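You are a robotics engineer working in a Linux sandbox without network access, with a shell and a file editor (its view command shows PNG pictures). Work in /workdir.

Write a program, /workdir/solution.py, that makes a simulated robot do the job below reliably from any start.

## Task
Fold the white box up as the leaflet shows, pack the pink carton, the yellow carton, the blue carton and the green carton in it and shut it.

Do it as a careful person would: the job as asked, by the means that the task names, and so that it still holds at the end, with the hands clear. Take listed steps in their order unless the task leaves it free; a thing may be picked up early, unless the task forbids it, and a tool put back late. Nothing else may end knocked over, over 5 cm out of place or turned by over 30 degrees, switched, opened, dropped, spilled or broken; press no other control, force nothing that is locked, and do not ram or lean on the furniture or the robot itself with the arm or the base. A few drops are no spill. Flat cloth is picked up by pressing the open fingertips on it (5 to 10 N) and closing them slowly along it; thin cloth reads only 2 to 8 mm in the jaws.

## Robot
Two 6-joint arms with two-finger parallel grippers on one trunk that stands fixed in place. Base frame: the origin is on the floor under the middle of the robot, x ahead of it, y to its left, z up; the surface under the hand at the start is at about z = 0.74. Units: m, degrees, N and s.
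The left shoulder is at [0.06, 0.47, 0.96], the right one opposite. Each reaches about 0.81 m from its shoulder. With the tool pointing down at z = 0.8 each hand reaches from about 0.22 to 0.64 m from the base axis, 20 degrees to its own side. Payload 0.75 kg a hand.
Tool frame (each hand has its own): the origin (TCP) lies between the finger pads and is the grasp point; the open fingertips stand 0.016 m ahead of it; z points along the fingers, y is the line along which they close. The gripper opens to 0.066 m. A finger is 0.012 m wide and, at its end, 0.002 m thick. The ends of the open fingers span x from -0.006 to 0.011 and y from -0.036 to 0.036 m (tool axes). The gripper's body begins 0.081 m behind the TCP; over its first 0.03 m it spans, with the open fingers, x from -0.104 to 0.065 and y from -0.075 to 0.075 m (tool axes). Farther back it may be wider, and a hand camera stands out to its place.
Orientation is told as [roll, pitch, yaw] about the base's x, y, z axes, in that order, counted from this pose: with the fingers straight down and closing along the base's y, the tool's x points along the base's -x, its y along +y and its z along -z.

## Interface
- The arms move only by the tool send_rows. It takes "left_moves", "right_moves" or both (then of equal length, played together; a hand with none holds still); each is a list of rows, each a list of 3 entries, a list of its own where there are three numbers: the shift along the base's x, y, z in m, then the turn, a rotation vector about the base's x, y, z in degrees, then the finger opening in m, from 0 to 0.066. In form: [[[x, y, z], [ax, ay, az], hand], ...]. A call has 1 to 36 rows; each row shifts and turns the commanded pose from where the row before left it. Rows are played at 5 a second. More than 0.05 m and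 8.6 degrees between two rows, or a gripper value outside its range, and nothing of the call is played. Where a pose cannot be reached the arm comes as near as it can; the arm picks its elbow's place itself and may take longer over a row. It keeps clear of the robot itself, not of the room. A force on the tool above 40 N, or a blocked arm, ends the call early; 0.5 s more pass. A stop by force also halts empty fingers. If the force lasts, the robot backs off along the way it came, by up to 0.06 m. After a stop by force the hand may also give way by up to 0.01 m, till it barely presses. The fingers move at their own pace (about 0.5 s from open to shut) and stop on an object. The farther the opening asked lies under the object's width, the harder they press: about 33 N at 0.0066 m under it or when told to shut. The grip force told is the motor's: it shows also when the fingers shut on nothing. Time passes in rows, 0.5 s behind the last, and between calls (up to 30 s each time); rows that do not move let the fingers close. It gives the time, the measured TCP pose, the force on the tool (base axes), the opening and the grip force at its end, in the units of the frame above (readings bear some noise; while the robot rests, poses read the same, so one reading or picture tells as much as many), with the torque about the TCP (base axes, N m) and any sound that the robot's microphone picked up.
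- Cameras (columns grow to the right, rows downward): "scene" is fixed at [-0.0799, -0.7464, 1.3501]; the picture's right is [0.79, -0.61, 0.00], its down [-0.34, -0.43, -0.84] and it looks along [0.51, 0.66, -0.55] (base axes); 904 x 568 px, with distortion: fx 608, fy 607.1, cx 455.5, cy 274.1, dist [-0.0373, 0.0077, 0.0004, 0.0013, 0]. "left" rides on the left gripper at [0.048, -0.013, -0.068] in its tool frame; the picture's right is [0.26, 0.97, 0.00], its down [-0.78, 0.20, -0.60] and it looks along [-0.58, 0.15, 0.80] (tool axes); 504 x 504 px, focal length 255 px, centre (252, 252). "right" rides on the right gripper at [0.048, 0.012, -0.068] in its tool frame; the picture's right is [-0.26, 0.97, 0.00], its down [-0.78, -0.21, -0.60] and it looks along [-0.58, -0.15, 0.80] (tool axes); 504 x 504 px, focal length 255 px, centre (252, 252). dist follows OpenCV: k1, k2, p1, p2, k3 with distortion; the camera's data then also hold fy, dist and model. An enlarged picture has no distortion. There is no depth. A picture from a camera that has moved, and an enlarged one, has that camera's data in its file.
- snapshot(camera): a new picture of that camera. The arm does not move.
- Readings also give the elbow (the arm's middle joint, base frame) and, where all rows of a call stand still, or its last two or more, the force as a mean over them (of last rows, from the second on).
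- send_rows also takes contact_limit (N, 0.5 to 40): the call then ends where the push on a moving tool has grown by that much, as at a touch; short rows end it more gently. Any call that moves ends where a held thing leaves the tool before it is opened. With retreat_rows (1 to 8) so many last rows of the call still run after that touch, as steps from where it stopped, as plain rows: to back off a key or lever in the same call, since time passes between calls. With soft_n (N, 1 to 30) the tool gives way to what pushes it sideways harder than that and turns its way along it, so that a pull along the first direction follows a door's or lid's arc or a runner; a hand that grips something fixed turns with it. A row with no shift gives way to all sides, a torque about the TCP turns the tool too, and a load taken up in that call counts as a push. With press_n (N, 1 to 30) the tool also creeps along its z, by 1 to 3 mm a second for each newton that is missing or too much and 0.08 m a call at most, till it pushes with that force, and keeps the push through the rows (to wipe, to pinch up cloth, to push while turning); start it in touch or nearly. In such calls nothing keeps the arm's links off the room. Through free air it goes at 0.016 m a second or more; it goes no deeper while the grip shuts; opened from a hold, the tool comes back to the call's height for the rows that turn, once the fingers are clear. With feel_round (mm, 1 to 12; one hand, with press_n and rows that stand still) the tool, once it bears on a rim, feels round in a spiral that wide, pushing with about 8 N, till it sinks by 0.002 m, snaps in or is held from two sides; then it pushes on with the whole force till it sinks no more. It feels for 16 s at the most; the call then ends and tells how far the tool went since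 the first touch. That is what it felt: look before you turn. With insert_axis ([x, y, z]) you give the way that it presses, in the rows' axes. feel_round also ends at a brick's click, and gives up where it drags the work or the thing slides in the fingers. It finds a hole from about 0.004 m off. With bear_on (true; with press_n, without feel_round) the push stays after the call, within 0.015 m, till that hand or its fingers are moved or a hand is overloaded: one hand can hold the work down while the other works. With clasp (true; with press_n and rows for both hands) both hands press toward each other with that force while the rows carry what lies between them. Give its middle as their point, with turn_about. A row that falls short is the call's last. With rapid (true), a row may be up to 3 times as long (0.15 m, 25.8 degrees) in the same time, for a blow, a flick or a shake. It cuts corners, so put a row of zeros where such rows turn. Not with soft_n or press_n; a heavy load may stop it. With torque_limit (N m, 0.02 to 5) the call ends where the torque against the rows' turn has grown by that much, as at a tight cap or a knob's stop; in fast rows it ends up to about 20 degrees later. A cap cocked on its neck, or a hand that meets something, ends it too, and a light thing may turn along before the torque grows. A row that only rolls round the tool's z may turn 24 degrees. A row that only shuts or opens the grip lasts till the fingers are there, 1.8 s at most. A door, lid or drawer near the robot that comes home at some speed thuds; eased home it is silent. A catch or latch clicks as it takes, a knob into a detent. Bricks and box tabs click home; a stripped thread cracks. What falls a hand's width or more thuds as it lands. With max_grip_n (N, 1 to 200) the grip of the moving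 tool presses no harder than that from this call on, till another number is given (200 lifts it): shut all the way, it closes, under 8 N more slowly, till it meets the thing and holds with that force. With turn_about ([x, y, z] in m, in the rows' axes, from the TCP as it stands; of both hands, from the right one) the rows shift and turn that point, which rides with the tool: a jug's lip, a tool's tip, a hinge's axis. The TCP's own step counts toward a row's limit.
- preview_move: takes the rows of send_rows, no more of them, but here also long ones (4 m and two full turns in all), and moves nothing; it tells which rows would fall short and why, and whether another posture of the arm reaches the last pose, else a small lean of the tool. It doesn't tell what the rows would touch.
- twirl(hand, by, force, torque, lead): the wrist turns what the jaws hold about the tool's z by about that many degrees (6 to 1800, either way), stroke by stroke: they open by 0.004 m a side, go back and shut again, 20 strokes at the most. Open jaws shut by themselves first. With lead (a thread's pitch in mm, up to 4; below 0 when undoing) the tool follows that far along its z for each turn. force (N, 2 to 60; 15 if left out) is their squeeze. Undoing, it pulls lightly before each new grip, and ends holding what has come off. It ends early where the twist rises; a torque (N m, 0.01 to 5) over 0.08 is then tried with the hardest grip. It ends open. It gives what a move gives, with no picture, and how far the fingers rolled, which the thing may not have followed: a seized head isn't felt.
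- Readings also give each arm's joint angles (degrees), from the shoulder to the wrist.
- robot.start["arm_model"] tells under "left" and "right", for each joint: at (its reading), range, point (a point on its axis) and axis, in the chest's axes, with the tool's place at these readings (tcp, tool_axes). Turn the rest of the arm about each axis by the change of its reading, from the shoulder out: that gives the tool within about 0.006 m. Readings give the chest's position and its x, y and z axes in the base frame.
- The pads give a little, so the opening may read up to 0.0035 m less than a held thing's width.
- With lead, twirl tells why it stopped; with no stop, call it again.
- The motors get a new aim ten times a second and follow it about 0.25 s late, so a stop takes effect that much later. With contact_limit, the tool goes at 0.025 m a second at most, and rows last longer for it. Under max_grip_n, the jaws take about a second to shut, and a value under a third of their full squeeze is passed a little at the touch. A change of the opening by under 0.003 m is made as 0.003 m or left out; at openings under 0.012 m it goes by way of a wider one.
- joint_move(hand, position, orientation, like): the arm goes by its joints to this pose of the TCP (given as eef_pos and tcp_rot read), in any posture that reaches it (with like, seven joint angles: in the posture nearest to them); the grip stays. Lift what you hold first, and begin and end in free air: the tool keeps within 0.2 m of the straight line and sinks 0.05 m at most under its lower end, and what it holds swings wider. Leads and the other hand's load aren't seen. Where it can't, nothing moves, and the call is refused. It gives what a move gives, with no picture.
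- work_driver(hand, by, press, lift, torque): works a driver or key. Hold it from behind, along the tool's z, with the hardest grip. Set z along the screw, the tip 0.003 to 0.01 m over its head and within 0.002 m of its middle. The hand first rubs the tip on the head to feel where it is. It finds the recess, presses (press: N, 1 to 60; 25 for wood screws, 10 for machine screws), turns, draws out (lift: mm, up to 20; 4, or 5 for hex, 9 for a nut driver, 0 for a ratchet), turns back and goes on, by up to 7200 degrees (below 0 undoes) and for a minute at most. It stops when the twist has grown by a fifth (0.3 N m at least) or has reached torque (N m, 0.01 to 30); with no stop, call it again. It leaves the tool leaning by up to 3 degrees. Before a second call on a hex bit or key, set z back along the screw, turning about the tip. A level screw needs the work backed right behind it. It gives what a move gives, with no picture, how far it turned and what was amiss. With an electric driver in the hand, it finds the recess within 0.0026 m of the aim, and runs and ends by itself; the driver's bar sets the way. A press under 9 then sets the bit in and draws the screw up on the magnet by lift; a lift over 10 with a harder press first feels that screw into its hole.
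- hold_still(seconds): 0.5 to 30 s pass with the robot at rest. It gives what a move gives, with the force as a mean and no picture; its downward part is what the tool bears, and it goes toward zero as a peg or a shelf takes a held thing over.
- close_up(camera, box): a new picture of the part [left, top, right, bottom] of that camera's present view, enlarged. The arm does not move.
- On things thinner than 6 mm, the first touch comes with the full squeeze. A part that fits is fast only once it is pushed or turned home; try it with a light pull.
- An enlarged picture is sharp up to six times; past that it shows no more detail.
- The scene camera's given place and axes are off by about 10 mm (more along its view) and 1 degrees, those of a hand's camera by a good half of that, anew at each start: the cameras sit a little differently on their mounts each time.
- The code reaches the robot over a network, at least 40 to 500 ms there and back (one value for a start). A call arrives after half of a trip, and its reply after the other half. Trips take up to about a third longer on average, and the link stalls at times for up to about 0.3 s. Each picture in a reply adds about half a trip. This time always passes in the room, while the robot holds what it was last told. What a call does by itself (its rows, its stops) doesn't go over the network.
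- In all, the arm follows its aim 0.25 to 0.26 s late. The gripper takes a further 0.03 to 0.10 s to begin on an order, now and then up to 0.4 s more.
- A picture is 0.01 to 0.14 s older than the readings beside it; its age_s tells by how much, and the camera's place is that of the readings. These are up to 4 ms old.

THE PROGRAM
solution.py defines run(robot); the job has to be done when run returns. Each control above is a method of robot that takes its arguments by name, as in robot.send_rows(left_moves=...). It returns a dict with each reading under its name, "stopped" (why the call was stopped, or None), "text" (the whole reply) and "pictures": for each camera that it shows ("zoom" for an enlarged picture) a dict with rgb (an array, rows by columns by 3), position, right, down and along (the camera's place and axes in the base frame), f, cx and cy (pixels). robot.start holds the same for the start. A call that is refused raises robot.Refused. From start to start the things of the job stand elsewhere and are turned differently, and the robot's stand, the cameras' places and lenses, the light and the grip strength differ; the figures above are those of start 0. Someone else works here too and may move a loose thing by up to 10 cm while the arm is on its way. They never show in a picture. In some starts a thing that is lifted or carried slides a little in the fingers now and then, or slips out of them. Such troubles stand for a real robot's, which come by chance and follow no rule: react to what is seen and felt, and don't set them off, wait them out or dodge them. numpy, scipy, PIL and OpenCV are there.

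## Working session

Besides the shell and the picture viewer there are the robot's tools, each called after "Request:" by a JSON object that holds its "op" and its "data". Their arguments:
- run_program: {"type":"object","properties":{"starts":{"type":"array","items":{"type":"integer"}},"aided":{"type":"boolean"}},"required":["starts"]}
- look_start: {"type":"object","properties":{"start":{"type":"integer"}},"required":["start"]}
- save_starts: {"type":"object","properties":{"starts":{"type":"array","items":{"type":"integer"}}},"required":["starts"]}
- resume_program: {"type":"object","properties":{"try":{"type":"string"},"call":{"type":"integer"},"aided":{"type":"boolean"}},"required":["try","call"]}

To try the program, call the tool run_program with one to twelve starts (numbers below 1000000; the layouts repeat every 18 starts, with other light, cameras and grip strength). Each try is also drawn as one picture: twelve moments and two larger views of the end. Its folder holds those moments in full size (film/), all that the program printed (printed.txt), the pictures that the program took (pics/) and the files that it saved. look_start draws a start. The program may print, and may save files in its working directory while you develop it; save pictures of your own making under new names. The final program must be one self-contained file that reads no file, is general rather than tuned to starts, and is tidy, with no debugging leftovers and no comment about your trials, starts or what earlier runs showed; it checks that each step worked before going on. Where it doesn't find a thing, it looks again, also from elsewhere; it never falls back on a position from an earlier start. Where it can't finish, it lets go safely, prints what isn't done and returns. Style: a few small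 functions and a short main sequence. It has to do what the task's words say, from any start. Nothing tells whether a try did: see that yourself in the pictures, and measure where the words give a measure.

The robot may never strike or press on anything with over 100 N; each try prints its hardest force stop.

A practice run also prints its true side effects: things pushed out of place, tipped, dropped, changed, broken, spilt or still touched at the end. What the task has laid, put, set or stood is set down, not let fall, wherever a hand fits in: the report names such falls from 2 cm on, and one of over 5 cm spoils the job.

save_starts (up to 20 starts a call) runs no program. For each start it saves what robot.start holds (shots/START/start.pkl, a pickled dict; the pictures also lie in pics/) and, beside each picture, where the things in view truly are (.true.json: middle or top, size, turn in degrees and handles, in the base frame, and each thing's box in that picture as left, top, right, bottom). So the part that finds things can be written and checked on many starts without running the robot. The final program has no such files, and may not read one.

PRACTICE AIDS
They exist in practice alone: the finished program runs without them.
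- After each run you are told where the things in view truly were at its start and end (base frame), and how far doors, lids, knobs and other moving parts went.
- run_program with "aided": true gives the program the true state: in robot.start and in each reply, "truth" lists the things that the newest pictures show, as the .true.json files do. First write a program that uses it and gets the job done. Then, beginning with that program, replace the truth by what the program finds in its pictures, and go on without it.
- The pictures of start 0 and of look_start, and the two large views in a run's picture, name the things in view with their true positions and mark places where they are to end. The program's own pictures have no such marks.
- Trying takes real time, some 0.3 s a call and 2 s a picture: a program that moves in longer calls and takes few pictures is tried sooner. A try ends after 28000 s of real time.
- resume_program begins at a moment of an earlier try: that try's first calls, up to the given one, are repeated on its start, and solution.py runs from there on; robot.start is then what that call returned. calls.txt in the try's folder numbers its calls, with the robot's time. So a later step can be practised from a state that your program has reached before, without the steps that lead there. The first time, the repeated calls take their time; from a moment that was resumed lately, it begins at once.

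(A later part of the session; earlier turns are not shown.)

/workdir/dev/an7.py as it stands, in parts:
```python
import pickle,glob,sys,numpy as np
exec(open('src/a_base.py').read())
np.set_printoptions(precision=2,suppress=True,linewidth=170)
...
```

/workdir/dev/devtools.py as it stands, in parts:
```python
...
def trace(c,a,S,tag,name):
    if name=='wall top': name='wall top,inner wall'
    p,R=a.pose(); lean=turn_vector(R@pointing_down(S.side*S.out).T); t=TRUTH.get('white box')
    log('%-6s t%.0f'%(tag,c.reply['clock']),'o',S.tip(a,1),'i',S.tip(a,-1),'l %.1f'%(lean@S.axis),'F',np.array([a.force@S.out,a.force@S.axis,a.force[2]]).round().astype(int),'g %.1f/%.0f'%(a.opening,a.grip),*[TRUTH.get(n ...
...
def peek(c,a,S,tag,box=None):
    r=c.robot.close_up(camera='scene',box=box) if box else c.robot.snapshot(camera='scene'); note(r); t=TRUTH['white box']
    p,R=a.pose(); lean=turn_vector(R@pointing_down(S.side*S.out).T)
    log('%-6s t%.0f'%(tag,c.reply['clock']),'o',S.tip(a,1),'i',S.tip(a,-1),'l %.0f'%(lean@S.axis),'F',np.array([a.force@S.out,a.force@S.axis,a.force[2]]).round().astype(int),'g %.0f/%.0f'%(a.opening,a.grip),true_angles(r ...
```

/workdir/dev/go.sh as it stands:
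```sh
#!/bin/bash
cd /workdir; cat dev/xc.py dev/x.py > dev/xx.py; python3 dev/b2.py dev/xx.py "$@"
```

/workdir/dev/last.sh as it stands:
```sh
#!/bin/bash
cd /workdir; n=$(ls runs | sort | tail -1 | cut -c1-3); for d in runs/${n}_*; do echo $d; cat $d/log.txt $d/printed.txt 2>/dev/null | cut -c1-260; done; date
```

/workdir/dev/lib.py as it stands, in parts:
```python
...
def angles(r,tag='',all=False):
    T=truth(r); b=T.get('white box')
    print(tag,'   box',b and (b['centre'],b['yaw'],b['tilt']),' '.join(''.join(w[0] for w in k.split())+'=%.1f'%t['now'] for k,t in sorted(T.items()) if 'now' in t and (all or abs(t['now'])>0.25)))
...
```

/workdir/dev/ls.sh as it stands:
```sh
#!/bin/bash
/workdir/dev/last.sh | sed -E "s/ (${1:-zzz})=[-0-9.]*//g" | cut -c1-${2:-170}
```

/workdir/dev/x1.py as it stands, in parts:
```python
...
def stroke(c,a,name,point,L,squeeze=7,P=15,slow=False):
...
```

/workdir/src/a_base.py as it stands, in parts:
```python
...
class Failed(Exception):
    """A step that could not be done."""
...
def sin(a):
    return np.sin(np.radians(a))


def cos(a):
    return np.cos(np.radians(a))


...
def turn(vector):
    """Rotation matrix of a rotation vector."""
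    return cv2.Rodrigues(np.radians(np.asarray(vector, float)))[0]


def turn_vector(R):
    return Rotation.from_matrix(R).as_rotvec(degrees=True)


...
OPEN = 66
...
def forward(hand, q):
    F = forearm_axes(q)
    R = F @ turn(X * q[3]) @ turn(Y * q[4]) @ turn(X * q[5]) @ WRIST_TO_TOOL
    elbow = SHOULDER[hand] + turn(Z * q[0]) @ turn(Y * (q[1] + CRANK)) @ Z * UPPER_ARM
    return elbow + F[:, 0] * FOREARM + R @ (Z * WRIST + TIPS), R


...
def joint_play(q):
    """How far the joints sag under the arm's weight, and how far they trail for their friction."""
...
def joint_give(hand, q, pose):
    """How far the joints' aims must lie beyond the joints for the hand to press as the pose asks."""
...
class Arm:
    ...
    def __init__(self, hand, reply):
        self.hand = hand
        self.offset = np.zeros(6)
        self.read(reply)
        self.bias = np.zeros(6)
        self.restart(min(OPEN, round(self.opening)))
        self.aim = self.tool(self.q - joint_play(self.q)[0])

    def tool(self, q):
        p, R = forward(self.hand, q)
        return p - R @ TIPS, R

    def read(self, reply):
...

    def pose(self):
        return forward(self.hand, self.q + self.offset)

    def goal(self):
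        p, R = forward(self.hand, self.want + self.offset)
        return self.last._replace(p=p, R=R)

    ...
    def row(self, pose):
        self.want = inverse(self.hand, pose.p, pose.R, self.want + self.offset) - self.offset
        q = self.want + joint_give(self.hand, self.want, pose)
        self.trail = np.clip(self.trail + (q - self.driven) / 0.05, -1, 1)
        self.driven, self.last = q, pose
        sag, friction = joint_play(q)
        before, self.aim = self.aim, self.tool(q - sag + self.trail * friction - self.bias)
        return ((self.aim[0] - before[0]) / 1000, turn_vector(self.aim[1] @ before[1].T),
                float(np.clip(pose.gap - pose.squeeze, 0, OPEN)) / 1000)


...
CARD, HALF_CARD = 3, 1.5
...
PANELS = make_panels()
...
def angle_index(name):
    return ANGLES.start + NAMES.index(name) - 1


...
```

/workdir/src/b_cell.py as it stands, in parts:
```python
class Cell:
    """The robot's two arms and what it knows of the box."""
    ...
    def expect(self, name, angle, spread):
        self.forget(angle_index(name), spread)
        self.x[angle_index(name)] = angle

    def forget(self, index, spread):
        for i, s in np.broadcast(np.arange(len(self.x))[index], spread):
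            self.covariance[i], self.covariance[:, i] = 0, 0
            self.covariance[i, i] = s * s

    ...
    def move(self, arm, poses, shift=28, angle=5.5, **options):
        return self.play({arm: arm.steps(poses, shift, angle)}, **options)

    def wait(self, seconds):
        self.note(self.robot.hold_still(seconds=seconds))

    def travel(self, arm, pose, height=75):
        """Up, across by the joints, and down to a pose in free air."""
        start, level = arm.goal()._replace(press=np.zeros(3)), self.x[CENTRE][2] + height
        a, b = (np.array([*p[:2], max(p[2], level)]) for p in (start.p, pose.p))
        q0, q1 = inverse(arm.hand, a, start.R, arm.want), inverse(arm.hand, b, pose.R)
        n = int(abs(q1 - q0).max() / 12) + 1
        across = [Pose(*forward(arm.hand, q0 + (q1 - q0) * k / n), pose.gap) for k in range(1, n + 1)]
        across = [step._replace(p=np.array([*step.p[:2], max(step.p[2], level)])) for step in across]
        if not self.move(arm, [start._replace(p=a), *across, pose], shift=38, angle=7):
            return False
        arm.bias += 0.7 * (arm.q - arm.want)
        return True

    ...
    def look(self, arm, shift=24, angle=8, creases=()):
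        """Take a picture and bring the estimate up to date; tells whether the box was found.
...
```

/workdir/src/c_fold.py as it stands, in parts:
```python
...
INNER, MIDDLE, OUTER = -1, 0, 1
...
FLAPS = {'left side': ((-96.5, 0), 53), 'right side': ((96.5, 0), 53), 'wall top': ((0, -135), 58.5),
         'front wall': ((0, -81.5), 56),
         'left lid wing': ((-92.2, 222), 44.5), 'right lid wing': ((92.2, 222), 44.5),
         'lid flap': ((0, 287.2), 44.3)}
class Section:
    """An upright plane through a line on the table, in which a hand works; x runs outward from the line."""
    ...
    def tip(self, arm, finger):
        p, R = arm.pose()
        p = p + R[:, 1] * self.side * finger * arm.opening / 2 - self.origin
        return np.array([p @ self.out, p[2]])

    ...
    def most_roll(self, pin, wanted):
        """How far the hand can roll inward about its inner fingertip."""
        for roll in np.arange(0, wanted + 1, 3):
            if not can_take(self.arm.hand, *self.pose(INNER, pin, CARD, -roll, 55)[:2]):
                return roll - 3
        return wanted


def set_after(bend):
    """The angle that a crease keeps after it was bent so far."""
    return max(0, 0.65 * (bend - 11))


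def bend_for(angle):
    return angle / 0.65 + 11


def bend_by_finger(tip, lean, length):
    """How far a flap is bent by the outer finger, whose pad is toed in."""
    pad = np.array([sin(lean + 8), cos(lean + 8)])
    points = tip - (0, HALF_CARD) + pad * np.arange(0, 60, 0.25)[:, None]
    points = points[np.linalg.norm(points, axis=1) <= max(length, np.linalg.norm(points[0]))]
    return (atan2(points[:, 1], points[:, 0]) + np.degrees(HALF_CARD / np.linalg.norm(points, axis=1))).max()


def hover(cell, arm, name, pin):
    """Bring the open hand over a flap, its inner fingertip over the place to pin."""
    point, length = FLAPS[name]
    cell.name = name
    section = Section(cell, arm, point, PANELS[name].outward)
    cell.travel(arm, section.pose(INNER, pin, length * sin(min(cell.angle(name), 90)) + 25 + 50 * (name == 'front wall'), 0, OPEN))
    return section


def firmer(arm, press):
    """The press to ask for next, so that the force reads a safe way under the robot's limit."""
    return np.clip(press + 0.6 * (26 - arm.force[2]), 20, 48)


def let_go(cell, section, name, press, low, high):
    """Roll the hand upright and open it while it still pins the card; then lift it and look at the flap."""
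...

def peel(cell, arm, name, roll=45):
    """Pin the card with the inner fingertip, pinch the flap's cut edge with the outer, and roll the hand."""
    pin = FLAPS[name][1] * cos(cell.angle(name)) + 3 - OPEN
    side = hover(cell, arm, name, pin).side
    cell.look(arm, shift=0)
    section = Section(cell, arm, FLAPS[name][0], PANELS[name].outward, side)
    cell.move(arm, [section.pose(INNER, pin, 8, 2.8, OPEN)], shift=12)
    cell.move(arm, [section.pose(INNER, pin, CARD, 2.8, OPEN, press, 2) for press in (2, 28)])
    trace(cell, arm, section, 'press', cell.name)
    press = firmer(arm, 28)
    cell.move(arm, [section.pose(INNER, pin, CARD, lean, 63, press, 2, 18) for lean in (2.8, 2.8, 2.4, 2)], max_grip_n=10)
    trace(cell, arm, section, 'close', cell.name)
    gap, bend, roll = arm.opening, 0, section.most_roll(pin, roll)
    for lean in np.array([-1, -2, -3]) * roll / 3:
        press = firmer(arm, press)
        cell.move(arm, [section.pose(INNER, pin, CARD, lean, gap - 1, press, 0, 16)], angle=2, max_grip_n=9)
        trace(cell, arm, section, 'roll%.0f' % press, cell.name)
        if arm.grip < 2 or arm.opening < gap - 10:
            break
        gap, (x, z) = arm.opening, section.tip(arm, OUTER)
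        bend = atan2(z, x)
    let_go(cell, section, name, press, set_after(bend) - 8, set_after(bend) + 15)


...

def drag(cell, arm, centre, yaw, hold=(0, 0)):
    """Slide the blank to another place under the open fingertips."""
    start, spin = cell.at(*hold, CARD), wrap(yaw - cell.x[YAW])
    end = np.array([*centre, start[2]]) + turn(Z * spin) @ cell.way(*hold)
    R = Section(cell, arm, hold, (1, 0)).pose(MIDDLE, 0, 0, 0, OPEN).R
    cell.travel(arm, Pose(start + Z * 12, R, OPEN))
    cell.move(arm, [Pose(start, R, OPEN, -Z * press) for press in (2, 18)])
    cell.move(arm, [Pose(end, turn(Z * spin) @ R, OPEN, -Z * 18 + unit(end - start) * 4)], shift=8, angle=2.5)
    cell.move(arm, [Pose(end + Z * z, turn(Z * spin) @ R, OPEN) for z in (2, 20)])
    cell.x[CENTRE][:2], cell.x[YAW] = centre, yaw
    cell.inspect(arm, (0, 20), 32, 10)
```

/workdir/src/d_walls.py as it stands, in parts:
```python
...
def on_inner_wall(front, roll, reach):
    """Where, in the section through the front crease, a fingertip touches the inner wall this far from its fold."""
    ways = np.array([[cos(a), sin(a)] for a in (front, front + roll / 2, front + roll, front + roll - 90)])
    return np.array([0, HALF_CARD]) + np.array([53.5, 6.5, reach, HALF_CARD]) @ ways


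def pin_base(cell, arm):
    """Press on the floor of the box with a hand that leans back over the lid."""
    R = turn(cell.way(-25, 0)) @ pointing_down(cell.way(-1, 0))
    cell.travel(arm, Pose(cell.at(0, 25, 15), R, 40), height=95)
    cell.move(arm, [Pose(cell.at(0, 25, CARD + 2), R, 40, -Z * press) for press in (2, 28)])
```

```bash
cd /workdir
python3 - <<'EOF'
s=open('src/a_base.py').read()
a=s.index("        q = self.want + joint_give(self.hand"); b=s.index("        return ((self.aim[0] - before[0])")
s=s[:a]+'''        self.trail = np.clip(self.trail + (self.want - self.driven) / 0.05, -1, 1)
        self.driven, self.last = self.want, pose
        give, (sag, play) = joint_give(self.hand, self.want, pose), joint_play(self.want)
        q = self.want + give - sag + np.clip(self.trail + give / 0.06, -1, 1) * play
        before, self.aim = self.aim, self.tool(q)
'''+s[b:]
s=s.replace("        self.bias = np.zeros(6)\n","")
s=s.replace('''    def pose(self):
        return forward(''','''    def trim(self):
        """In free air: put the aim right by part of what the hand is off its goal."""
        (p, R), (p0, R0) = self.tool(self.q), self.tool(self.want)
        self.aim = self.aim[0] + 0.6 * (p - p0), turn(0.6 * turn_vector(R @ R0.T)) @ self.aim[1]

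    def pose(self):
        return forward(''',1)
open('src/a_base.py','w').write(s)
s=open('src/b_cell.py').read()
s=s.replace("arm.bias += 0.7 * (arm.q - arm.want)","arm.trim()")
open('src/b_cell.py','w').write(s)

s=open('src/c_fold.py').read()
s=s.replace("\n         'front wall': ((0, -81.5), 56),","").replace(" + 50 * (name == 'front wall')","")
a=s.index("def peel("); b=s.index("def drag(")
s=s[:a]+'''def stroke(cell, arm, name, bend):
    """Pin the card with the inner fingertip, and lift or push the flap with the outer, up to this bend.

    A flat flap is pinched by its cut edge and comes up as the hand rolls; a raised one slides along the pad.
    """
    point, length = FLAPS[name]

    def pin_place():
        angle = cell.angle(name)
        return max(max(length * cos(angle), 0) + HALF_CARD * sin(angle) + 3 + min(angle / 10, 2) - OPEN, -49)

    side = hover(cell, arm, name, pin_place()).side
    cell.forget(angle_index(name), 2)
    cell.look(arm, shift=0)
    section = Section(cell, arm, point, PANELS[name].outward, side)
    angle, pin, press = cell.angle(name), pin_place(), 30
    cell.move(arm, [section.pose(INNER, pin, 8, 2.8, OPEN)], shift=12)
    cell.move(arm, [section.pose(INNER, pin, CARD, 2.8, OPEN, force) for force in (2, press)])
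    trace(cell, arm, section, 'press', cell.name)
    pin, before = section.tip(arm, INNER)[0], OPEN + 6
    if angle < 20:
        cell.move(arm, [section.pose(INNER, pin, CARD, 2.8, 63, press, 0, 18)] * 4, max_grip_n=10)
        before = arm.opening + 1
        trace(cell, arm, section, 'close', cell.name)
    roll = section.most_roll(pin, 45 if pin > -40 else 27)
    narrowest = max(0, (HALF_CARD * (1 + cos(bend)) - pin * sin(bend)) / sin(bend - roll))
    for lean in np.minimum(np.arange(1, 13) * 9, roll):
        gap, before = max(arm.opening - np.clip(before - arm.opening, 0, 8), narrowest), arm.opening
        press = firmer(arm, press)
        cell.move(arm, [section.pose(INNER, pin, CARD, -lean, gap, press, 0, min(8, gap - narrowest + 1))],
                  angle=2 if angle < 20 else 3, max_grip_n=9)
        reached = bend_by_finger(section.tip(arm, OUTER) + (pin - section.tip(arm, INNER)[0], 0), -lean, length)
        if lean in (18, roll): trace(cell, arm, section, 'sw%.0f/%.0f' % (reached, press), cell.name)
        if reached > bend - 2 or (lean == roll and arm.opening > before - 1.5):
            break
    let_go(cell, section, name, press, angle - 8, max(angle, set_after(reached)) + 12)
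    return reached


def fold_flap(cell, arm, name, low, high, limit=176):
    """Fold a flap till it stays between these angles."""
    bend = bend_for((low + high) / 2)
    for _ in range(12):
        if cell.angle(name) >= low:
            return
        reached = stroke(cell, arm, name, min(bend, limit))
        if reached > bend - 6:
            bend = max(bend, reached + ((low + high) / 2 - cell.angle(name)) / 0.65)
    raise Failed(f'the {name} does not stay folded')


'''+s[b:]
open('src/c_fold.py','w').write(s)
EOF
cat > dev/x.py <<'EOF'
def run(robot):
    c=Cell(robot); a=c.right; l=c.left; B=[250,150,700,430]
    c.expect('inner wall',1,0.5); c.expect('wall top',87,4)
    pin_base(c,a)
    S=Section(c,l,(0,-81.5),(0,-1))
    c.travel(l,S.pose(MIDDLE,56,85,0,OPEN),height=85); c.look(l,12,3)
    S=Section(c,l,(0,-81.5),(0,-1),S.side)
    def held(f,gap): return S.pose(MIDDLE,53.5*cos(f),53.5*sin(f)+45,0,gap)
    c.move(l,[held(0,40)],shift=15); c.move(l,[held(0,0)],max_grip_n=12)
    c.move(l,[held(f,0) for f in (12,24,38)],shift=7); peek(c,l,S,'lift',B)
    c.move(l,[held(f,0) for f in (26,16)],shift=7)
    c.move(l,[held(16,OPEN)]*2+[S.pose(OUTER,68,5,33,OPEN)],shift=15,max_grip_n=200); peek(c,l,S,'open',B)
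    def under(f): return S.pose(OUTER,44*cos(f)+1.5*sin(f),44*sin(f)+1.5-1.5*cos(f),33,OPEN)
    c.move(l,[S.pose(OUTER,46,5,33,OPEN)]+[under(f) for f in (20,35,50)],shift=7); peek(c,l,S,'f50',B)
    c.move(l,[under(f) for f in (65,84)],shift=7); peek(c,l,S,'f84',B)
    c.look(l,0,0,[('front wall',70,100),('wall top',75,110)])
    for r,reach,lean in ((95,42,12),(112,37,8),(135,32,5),(160,30,2)):
        x,z=on_inner_wall(85,r,reach)
        c.move(l,[S.pose(INNER,x,z,lean,(1.5+z*.08-x)/cos(lean))],shift=5,angle=3); peek(c,l,S,'r%d'%r,B)
    c.move(l,[S.pose(MIDDLE,-4,20,0,10),S.pose(MIDDLE,-4,20,0,0)],max_grip_n=200); peek(c,l,S,'sq',B)
    c.wait(1)
    c.move(l,[S.pose(MIDDLE,-4,20,0,30),S.pose(MIDDLE,-4,20,0,30)]); peek(c,l,S,'open',B)
EOF
python3 - <<'EOF'
s=open('/workdir/src/d_walls.py').read()
s=s.replace("for a in (front, front + roll / 2, front + roll, front + roll - 90)","for a in (front, front + 90, front + roll, front + roll - 90)")
open('/workdir/src/d_walls.py','w').write(s)
EOF
dev/go.sh 39 620
```

```text
039_start15 clock 619.7 call ['334', '619.7', 's', 'send_rows']
```

Request:
{"op": "resume_program", "data": {"try": "039_start15", "call": 334, "aided": true}}

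```text
start 15: the program ran to its end; ended at 661 s after 31 calls; force stops 0; side effects: toy box is still touched; toy box front is still touched; toy box inner is still touched; picture: runs/041_start15/film.png
truly, at the start (base frame, m): white box middle [0.394, -0.181, 0.741], turned -177.0 degrees; pink carton middle [0.581, 0.222, 0.76], turned 115.0 degrees; white box inside top [0.394, -0.183, 0.743], turned -177.0 degrees; yellow carton middle [0.499, 0.244, 0.76], turned 105.0 degrees; blue carton middle [0.454, 0.173, 0.76], turned 108.0 degrees; green carton middle [0.372, 0.195, 0.76], turned 118.0 degrees; order board middle [0.486, 0.212, 0.744], turned 111.0 degrees; white box inner wall middle [0.385, -0.014, 0.741], turned to -0.0 degrees (shut 90.0, open 0.0); white box right front ear middle [0.266, -0.08, 0.741], turned to -0.0 degrees (shut 90.0, open 0.0); white box wall top middle [0.387, -0.043, 0.741], turned to -0.0 degrees (shut 90.0, open 0.0); white box front wall middle [0.388, -0.073, 0.741], turned to -0.0 degrees (shut 90.0, open 0.0); white box right side middle [0.271, -0.187, 0.741], turned to 0.0 degrees (shut 90.0, open 0.0); white box right back ear middle [0.277, -0.294, 0.741], turned to 0.0 degrees (shut 90.0, open 0.0); white box left front ear middle [0.511, -0.067, 0.741], turned to -0.0 degrees (shut 90.0, open 0.0); white box back wall middle [0.399, -0.289, 0.741], turned to -0.0 degrees (shut 90.0, open 0.0); white box left side middle [0.517, -0.175, 0.741], turned to 0.0 degrees (shut 90.0, open 0.0)
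truly, at the end (base frame, m): white box middle [0.31, -0.144, 0.741], turned -178.0 degrees; pink carton middle [0.581, 0.222, 0.76], turned 115.0 degrees; white box inside top [0.31, -0.145, 0.743], turned -178.0 degrees; yellow carton middle [0.499, 0.244, 0.76], turned 105.0 degrees; blue carton middle [0.454, 0.173, 0.76], turned 108.0 degrees; green carton middle [0.372, 0.195, 0.76], turned 118.0 degrees; white box inner wall middle [0.308, -0.075, 0.795], turned to 8.1 degrees (shut 90.0, open 0.0); white box wall top middle [0.308, -0.046, 0.792], turned to 97.6 degrees (shut 90.0, open 0.0); white box front wall middle [0.308, -0.052, 0.766], turned to 68.3 degrees (shut 90.0, open 0.0); white box back wall middle [0.313, -0.252, 0.741], turned to 0.0 degrees (shut 90.0, open 0.0); white box right front ear middle [0.24, -0.074, 0.769], turned to 103.9 degrees (shut 90.0, open 0.0); white box right back ear middle [0.244, -0.231, 0.769], turned to 74.9 degrees (shut 90.0, open 0.0); white box left back ear middle [0.381, -0.229, 0.768], turned to 72.4 degrees (shut 90.0, open 0.0); white box right side middle [0.213, -0.146, 0.768], turned to 88.5 degrees (shut 90.0, open 0.0); white box left side middle [0.407, -0.141, 0.768], turned to 89.6 degrees (shut 90.0, open 0.0); white box lid middle [0.316, -0.355, 0.741], turned to -0.0 degrees (shut 90.0, open 0.0)
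truly, parts that move: white box inner wall turns from 90 (shut) to 0 (open) degrees: -0 at the start, -1 to 8.1 on the way, 8.1 at the end; white box right front ear turns from 90 (shut) to 0 (open) degrees: -0 at the start, -0 to 110.1 on the way, 103.9 at the end; white box wall top turns from 90 (shut) to 0 (open) degrees: -0 at the start, -0 to 97.9 on the way, 97.6 at the end; white box front wall turns from 90 (shut) to 0 (open) degrees: -0 at the start, -0 to 75.8 on the way, 68.3 at the end; white box right side turns from 90 (shut) to 0 (open) degrees: 0 at the start, 0 to 88.5 on the way, 88.5 at the end; white box right back ear turns from 90 (shut) to 0 (open) degrees: 0 at the start, 0 to 74.9 on the way, 74.9 at the end; white box left front ear turns from 90 (shut) to 0 (open) degrees: -0 at the start, -0 to 101.1 on the way, 94.3 at the end; white box back wall turns from 90 (shut) to 0 (open) degrees: -0 at the start, -0 to 0.2 on the way, 0 at the end
```

```bash
cd /workdir && dev/ls.sh 'lbe|rbe' 200
```

```text
runs/041_start15
look1 l t634 ok 49/72 [ 309.6 -142.1  739.3  181.7] err [-0.4  0.9] -0 | wt=88 iw=1 ls=78 lfe=79 rs=76 rfe=73 | true iw=1.4 lfe=77.6 ls=78.5 rfe=70.8 rs=75.5 wt=87.3
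lift   t640 o [44.5 70.9] i [42.2 70.9] l -1 F [ 4  1 -5] g 2/12 bw=0.2 fw=32.2 iw=-1.0 lfe=77.6 ls=78.5 rfe=70.8 rs=75.5 wt=59.1 [ 310 -143  742] -178.0
open   t644 o [70.2  1.9] i [14.7 36.7] l 32 F [ 5  2 12] g 66/0 fw=10.4 iw=0.3 lfe=77.6 ls=78.5 rfe=70.8 rs=75.5 wt=78.3 [ 310 -143  741] -178.0
f50    t647 o [38.6 23.1] i [-17.7  57.4] l 31 F [ 6  1 -3] g 66/1 fw=34.1 iw=0.3 lfe=77.6 ls=78.5 rfe=70.8 rs=75.5 wt=78.3 [ 310 -143  741] -178.0
f84    t649 o [12.2 39.2] i [-43.7  74. ] l 32 F [8 3 1] g 66/1 fw=71.3 iw=0.3 lfe=86.7 ls=76.0 rfe=91.5 rs=71.0 wt=75.8 [ 310 -143  741] -178.0
look2 l t649 ok 45/75 [ 309.8 -142.   739.2  181.5] err [-0.2  1. ] -1 | fw=74 wt=72 iw=1 ls=78 lfe=79 rs=76 rfe=73 | true fw=71.3 iw=0.3 lfe=86.7 ls=76.0 rfe=91.5 rs=71.0 wt=75.8
r95    t652 o [10.6 41. ] i [-44.8  52.7] l 12 F [2 1 0] g 57/26 fw=74.8 iw=6.3 lfe=98.6 ls=80.6 rfe=106.0 rs=77.2 wt=82.6 [ 310 -144  742] -178.0
r112   t653 o [10.  41.1] i [-45.5  49.7] l 9 F [2 0 2] g 56/25 fw=75.8 iw=6.7 lfe=101.1 ls=81.8 rfe=109.1 rs=78.8 wt=84.0 [ 310 -144  741] -178.0
r135   t654 o [11.3 40.5] i [-44.5  46.8] l 6 F [3 2 7] g 56/25 fw=74.4 iw=6.7 lfe=101.0 ls=83.7 rfe=110.0 rs=81.1 wt=87.8 [ 310 -144  741] -178.0
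r160   t656 o [17.4 38.7] i [-38.6  42.3] l 4 F [ 6  2 11] g 56/25 fw=68.6 iw=6.8 lfe=95.7 ls=88.2 rfe=105.1 rs=86.7 wt=96.7 [ 310 -144  741] -178.0
sq     t657 o [17.5 38.6] i [-38.3  40.4] l 2 F [ 8  4 19] g 56/24 fw=68.2 iw=7.8 lfe=95.5 ls=89.4 rfe=105.3 rs=88.3 wt=97.9 [ 310 -144  741] -178.0
open   t660 o [17.5 38.6] i [-38.2  40.2] l 2 F [0 0 0] g 56/24 fw=68.3 iw=8.1 lfe=94.3 ls=89.6 rfe=103.9 rs=88.5 wt=97.6 [ 310 -144  741] -178.0
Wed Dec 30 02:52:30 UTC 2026
```

```bash
cd /workdir && ls && wc -l src/*.py dev/*.py
```

```text
dev
pics
runs
shots
solution.py
src
start0
   510 src/a_base.py
   120 src/b_cell.py
   149 src/c_fold.py
    49 src/d_walls.py
    32 dev/an1.py
    19 dev/an2.py
    26 dev/an3.py
    44 dev/an4.py
    43 dev/an5.py
    20 dev/an6.py
    17 dev/an7.py
    18 dev/an8.py
    18 dev/b2.py
    13 dev/build.py
    60 dev/devtools.py
    20 dev/e1.py
    16 dev/e10.py
    24 dev/e11.py
    30 dev/e12.py
    24 dev/e13.py
     8 dev/e14.py
     8 dev/e15.py
    18 dev/e16.py
    15 dev/e2.py
    11 dev/e3.py
    21 dev/e4.py
    19 dev/e5.py
    13 dev/e6.py
    12 dev/e7.py
    36 dev/e8.py
    36 dev/e9.py
    21 dev/geo.py
   112 dev/lib.py
    71 dev/lib0.py
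    15 dev/maps.py
    26 dev/maps2.py
    16 dev/ortho.py
    73 dev/prims.py
    29 dev/replay.py
    10 dev/rp32.py
     9 dev/sheet.py
   122 dev/vis.py
    22 dev/x.py
    30 dev/x1.py
    10 dev/xc.py
    32 dev/xx.py
  2047 total
```

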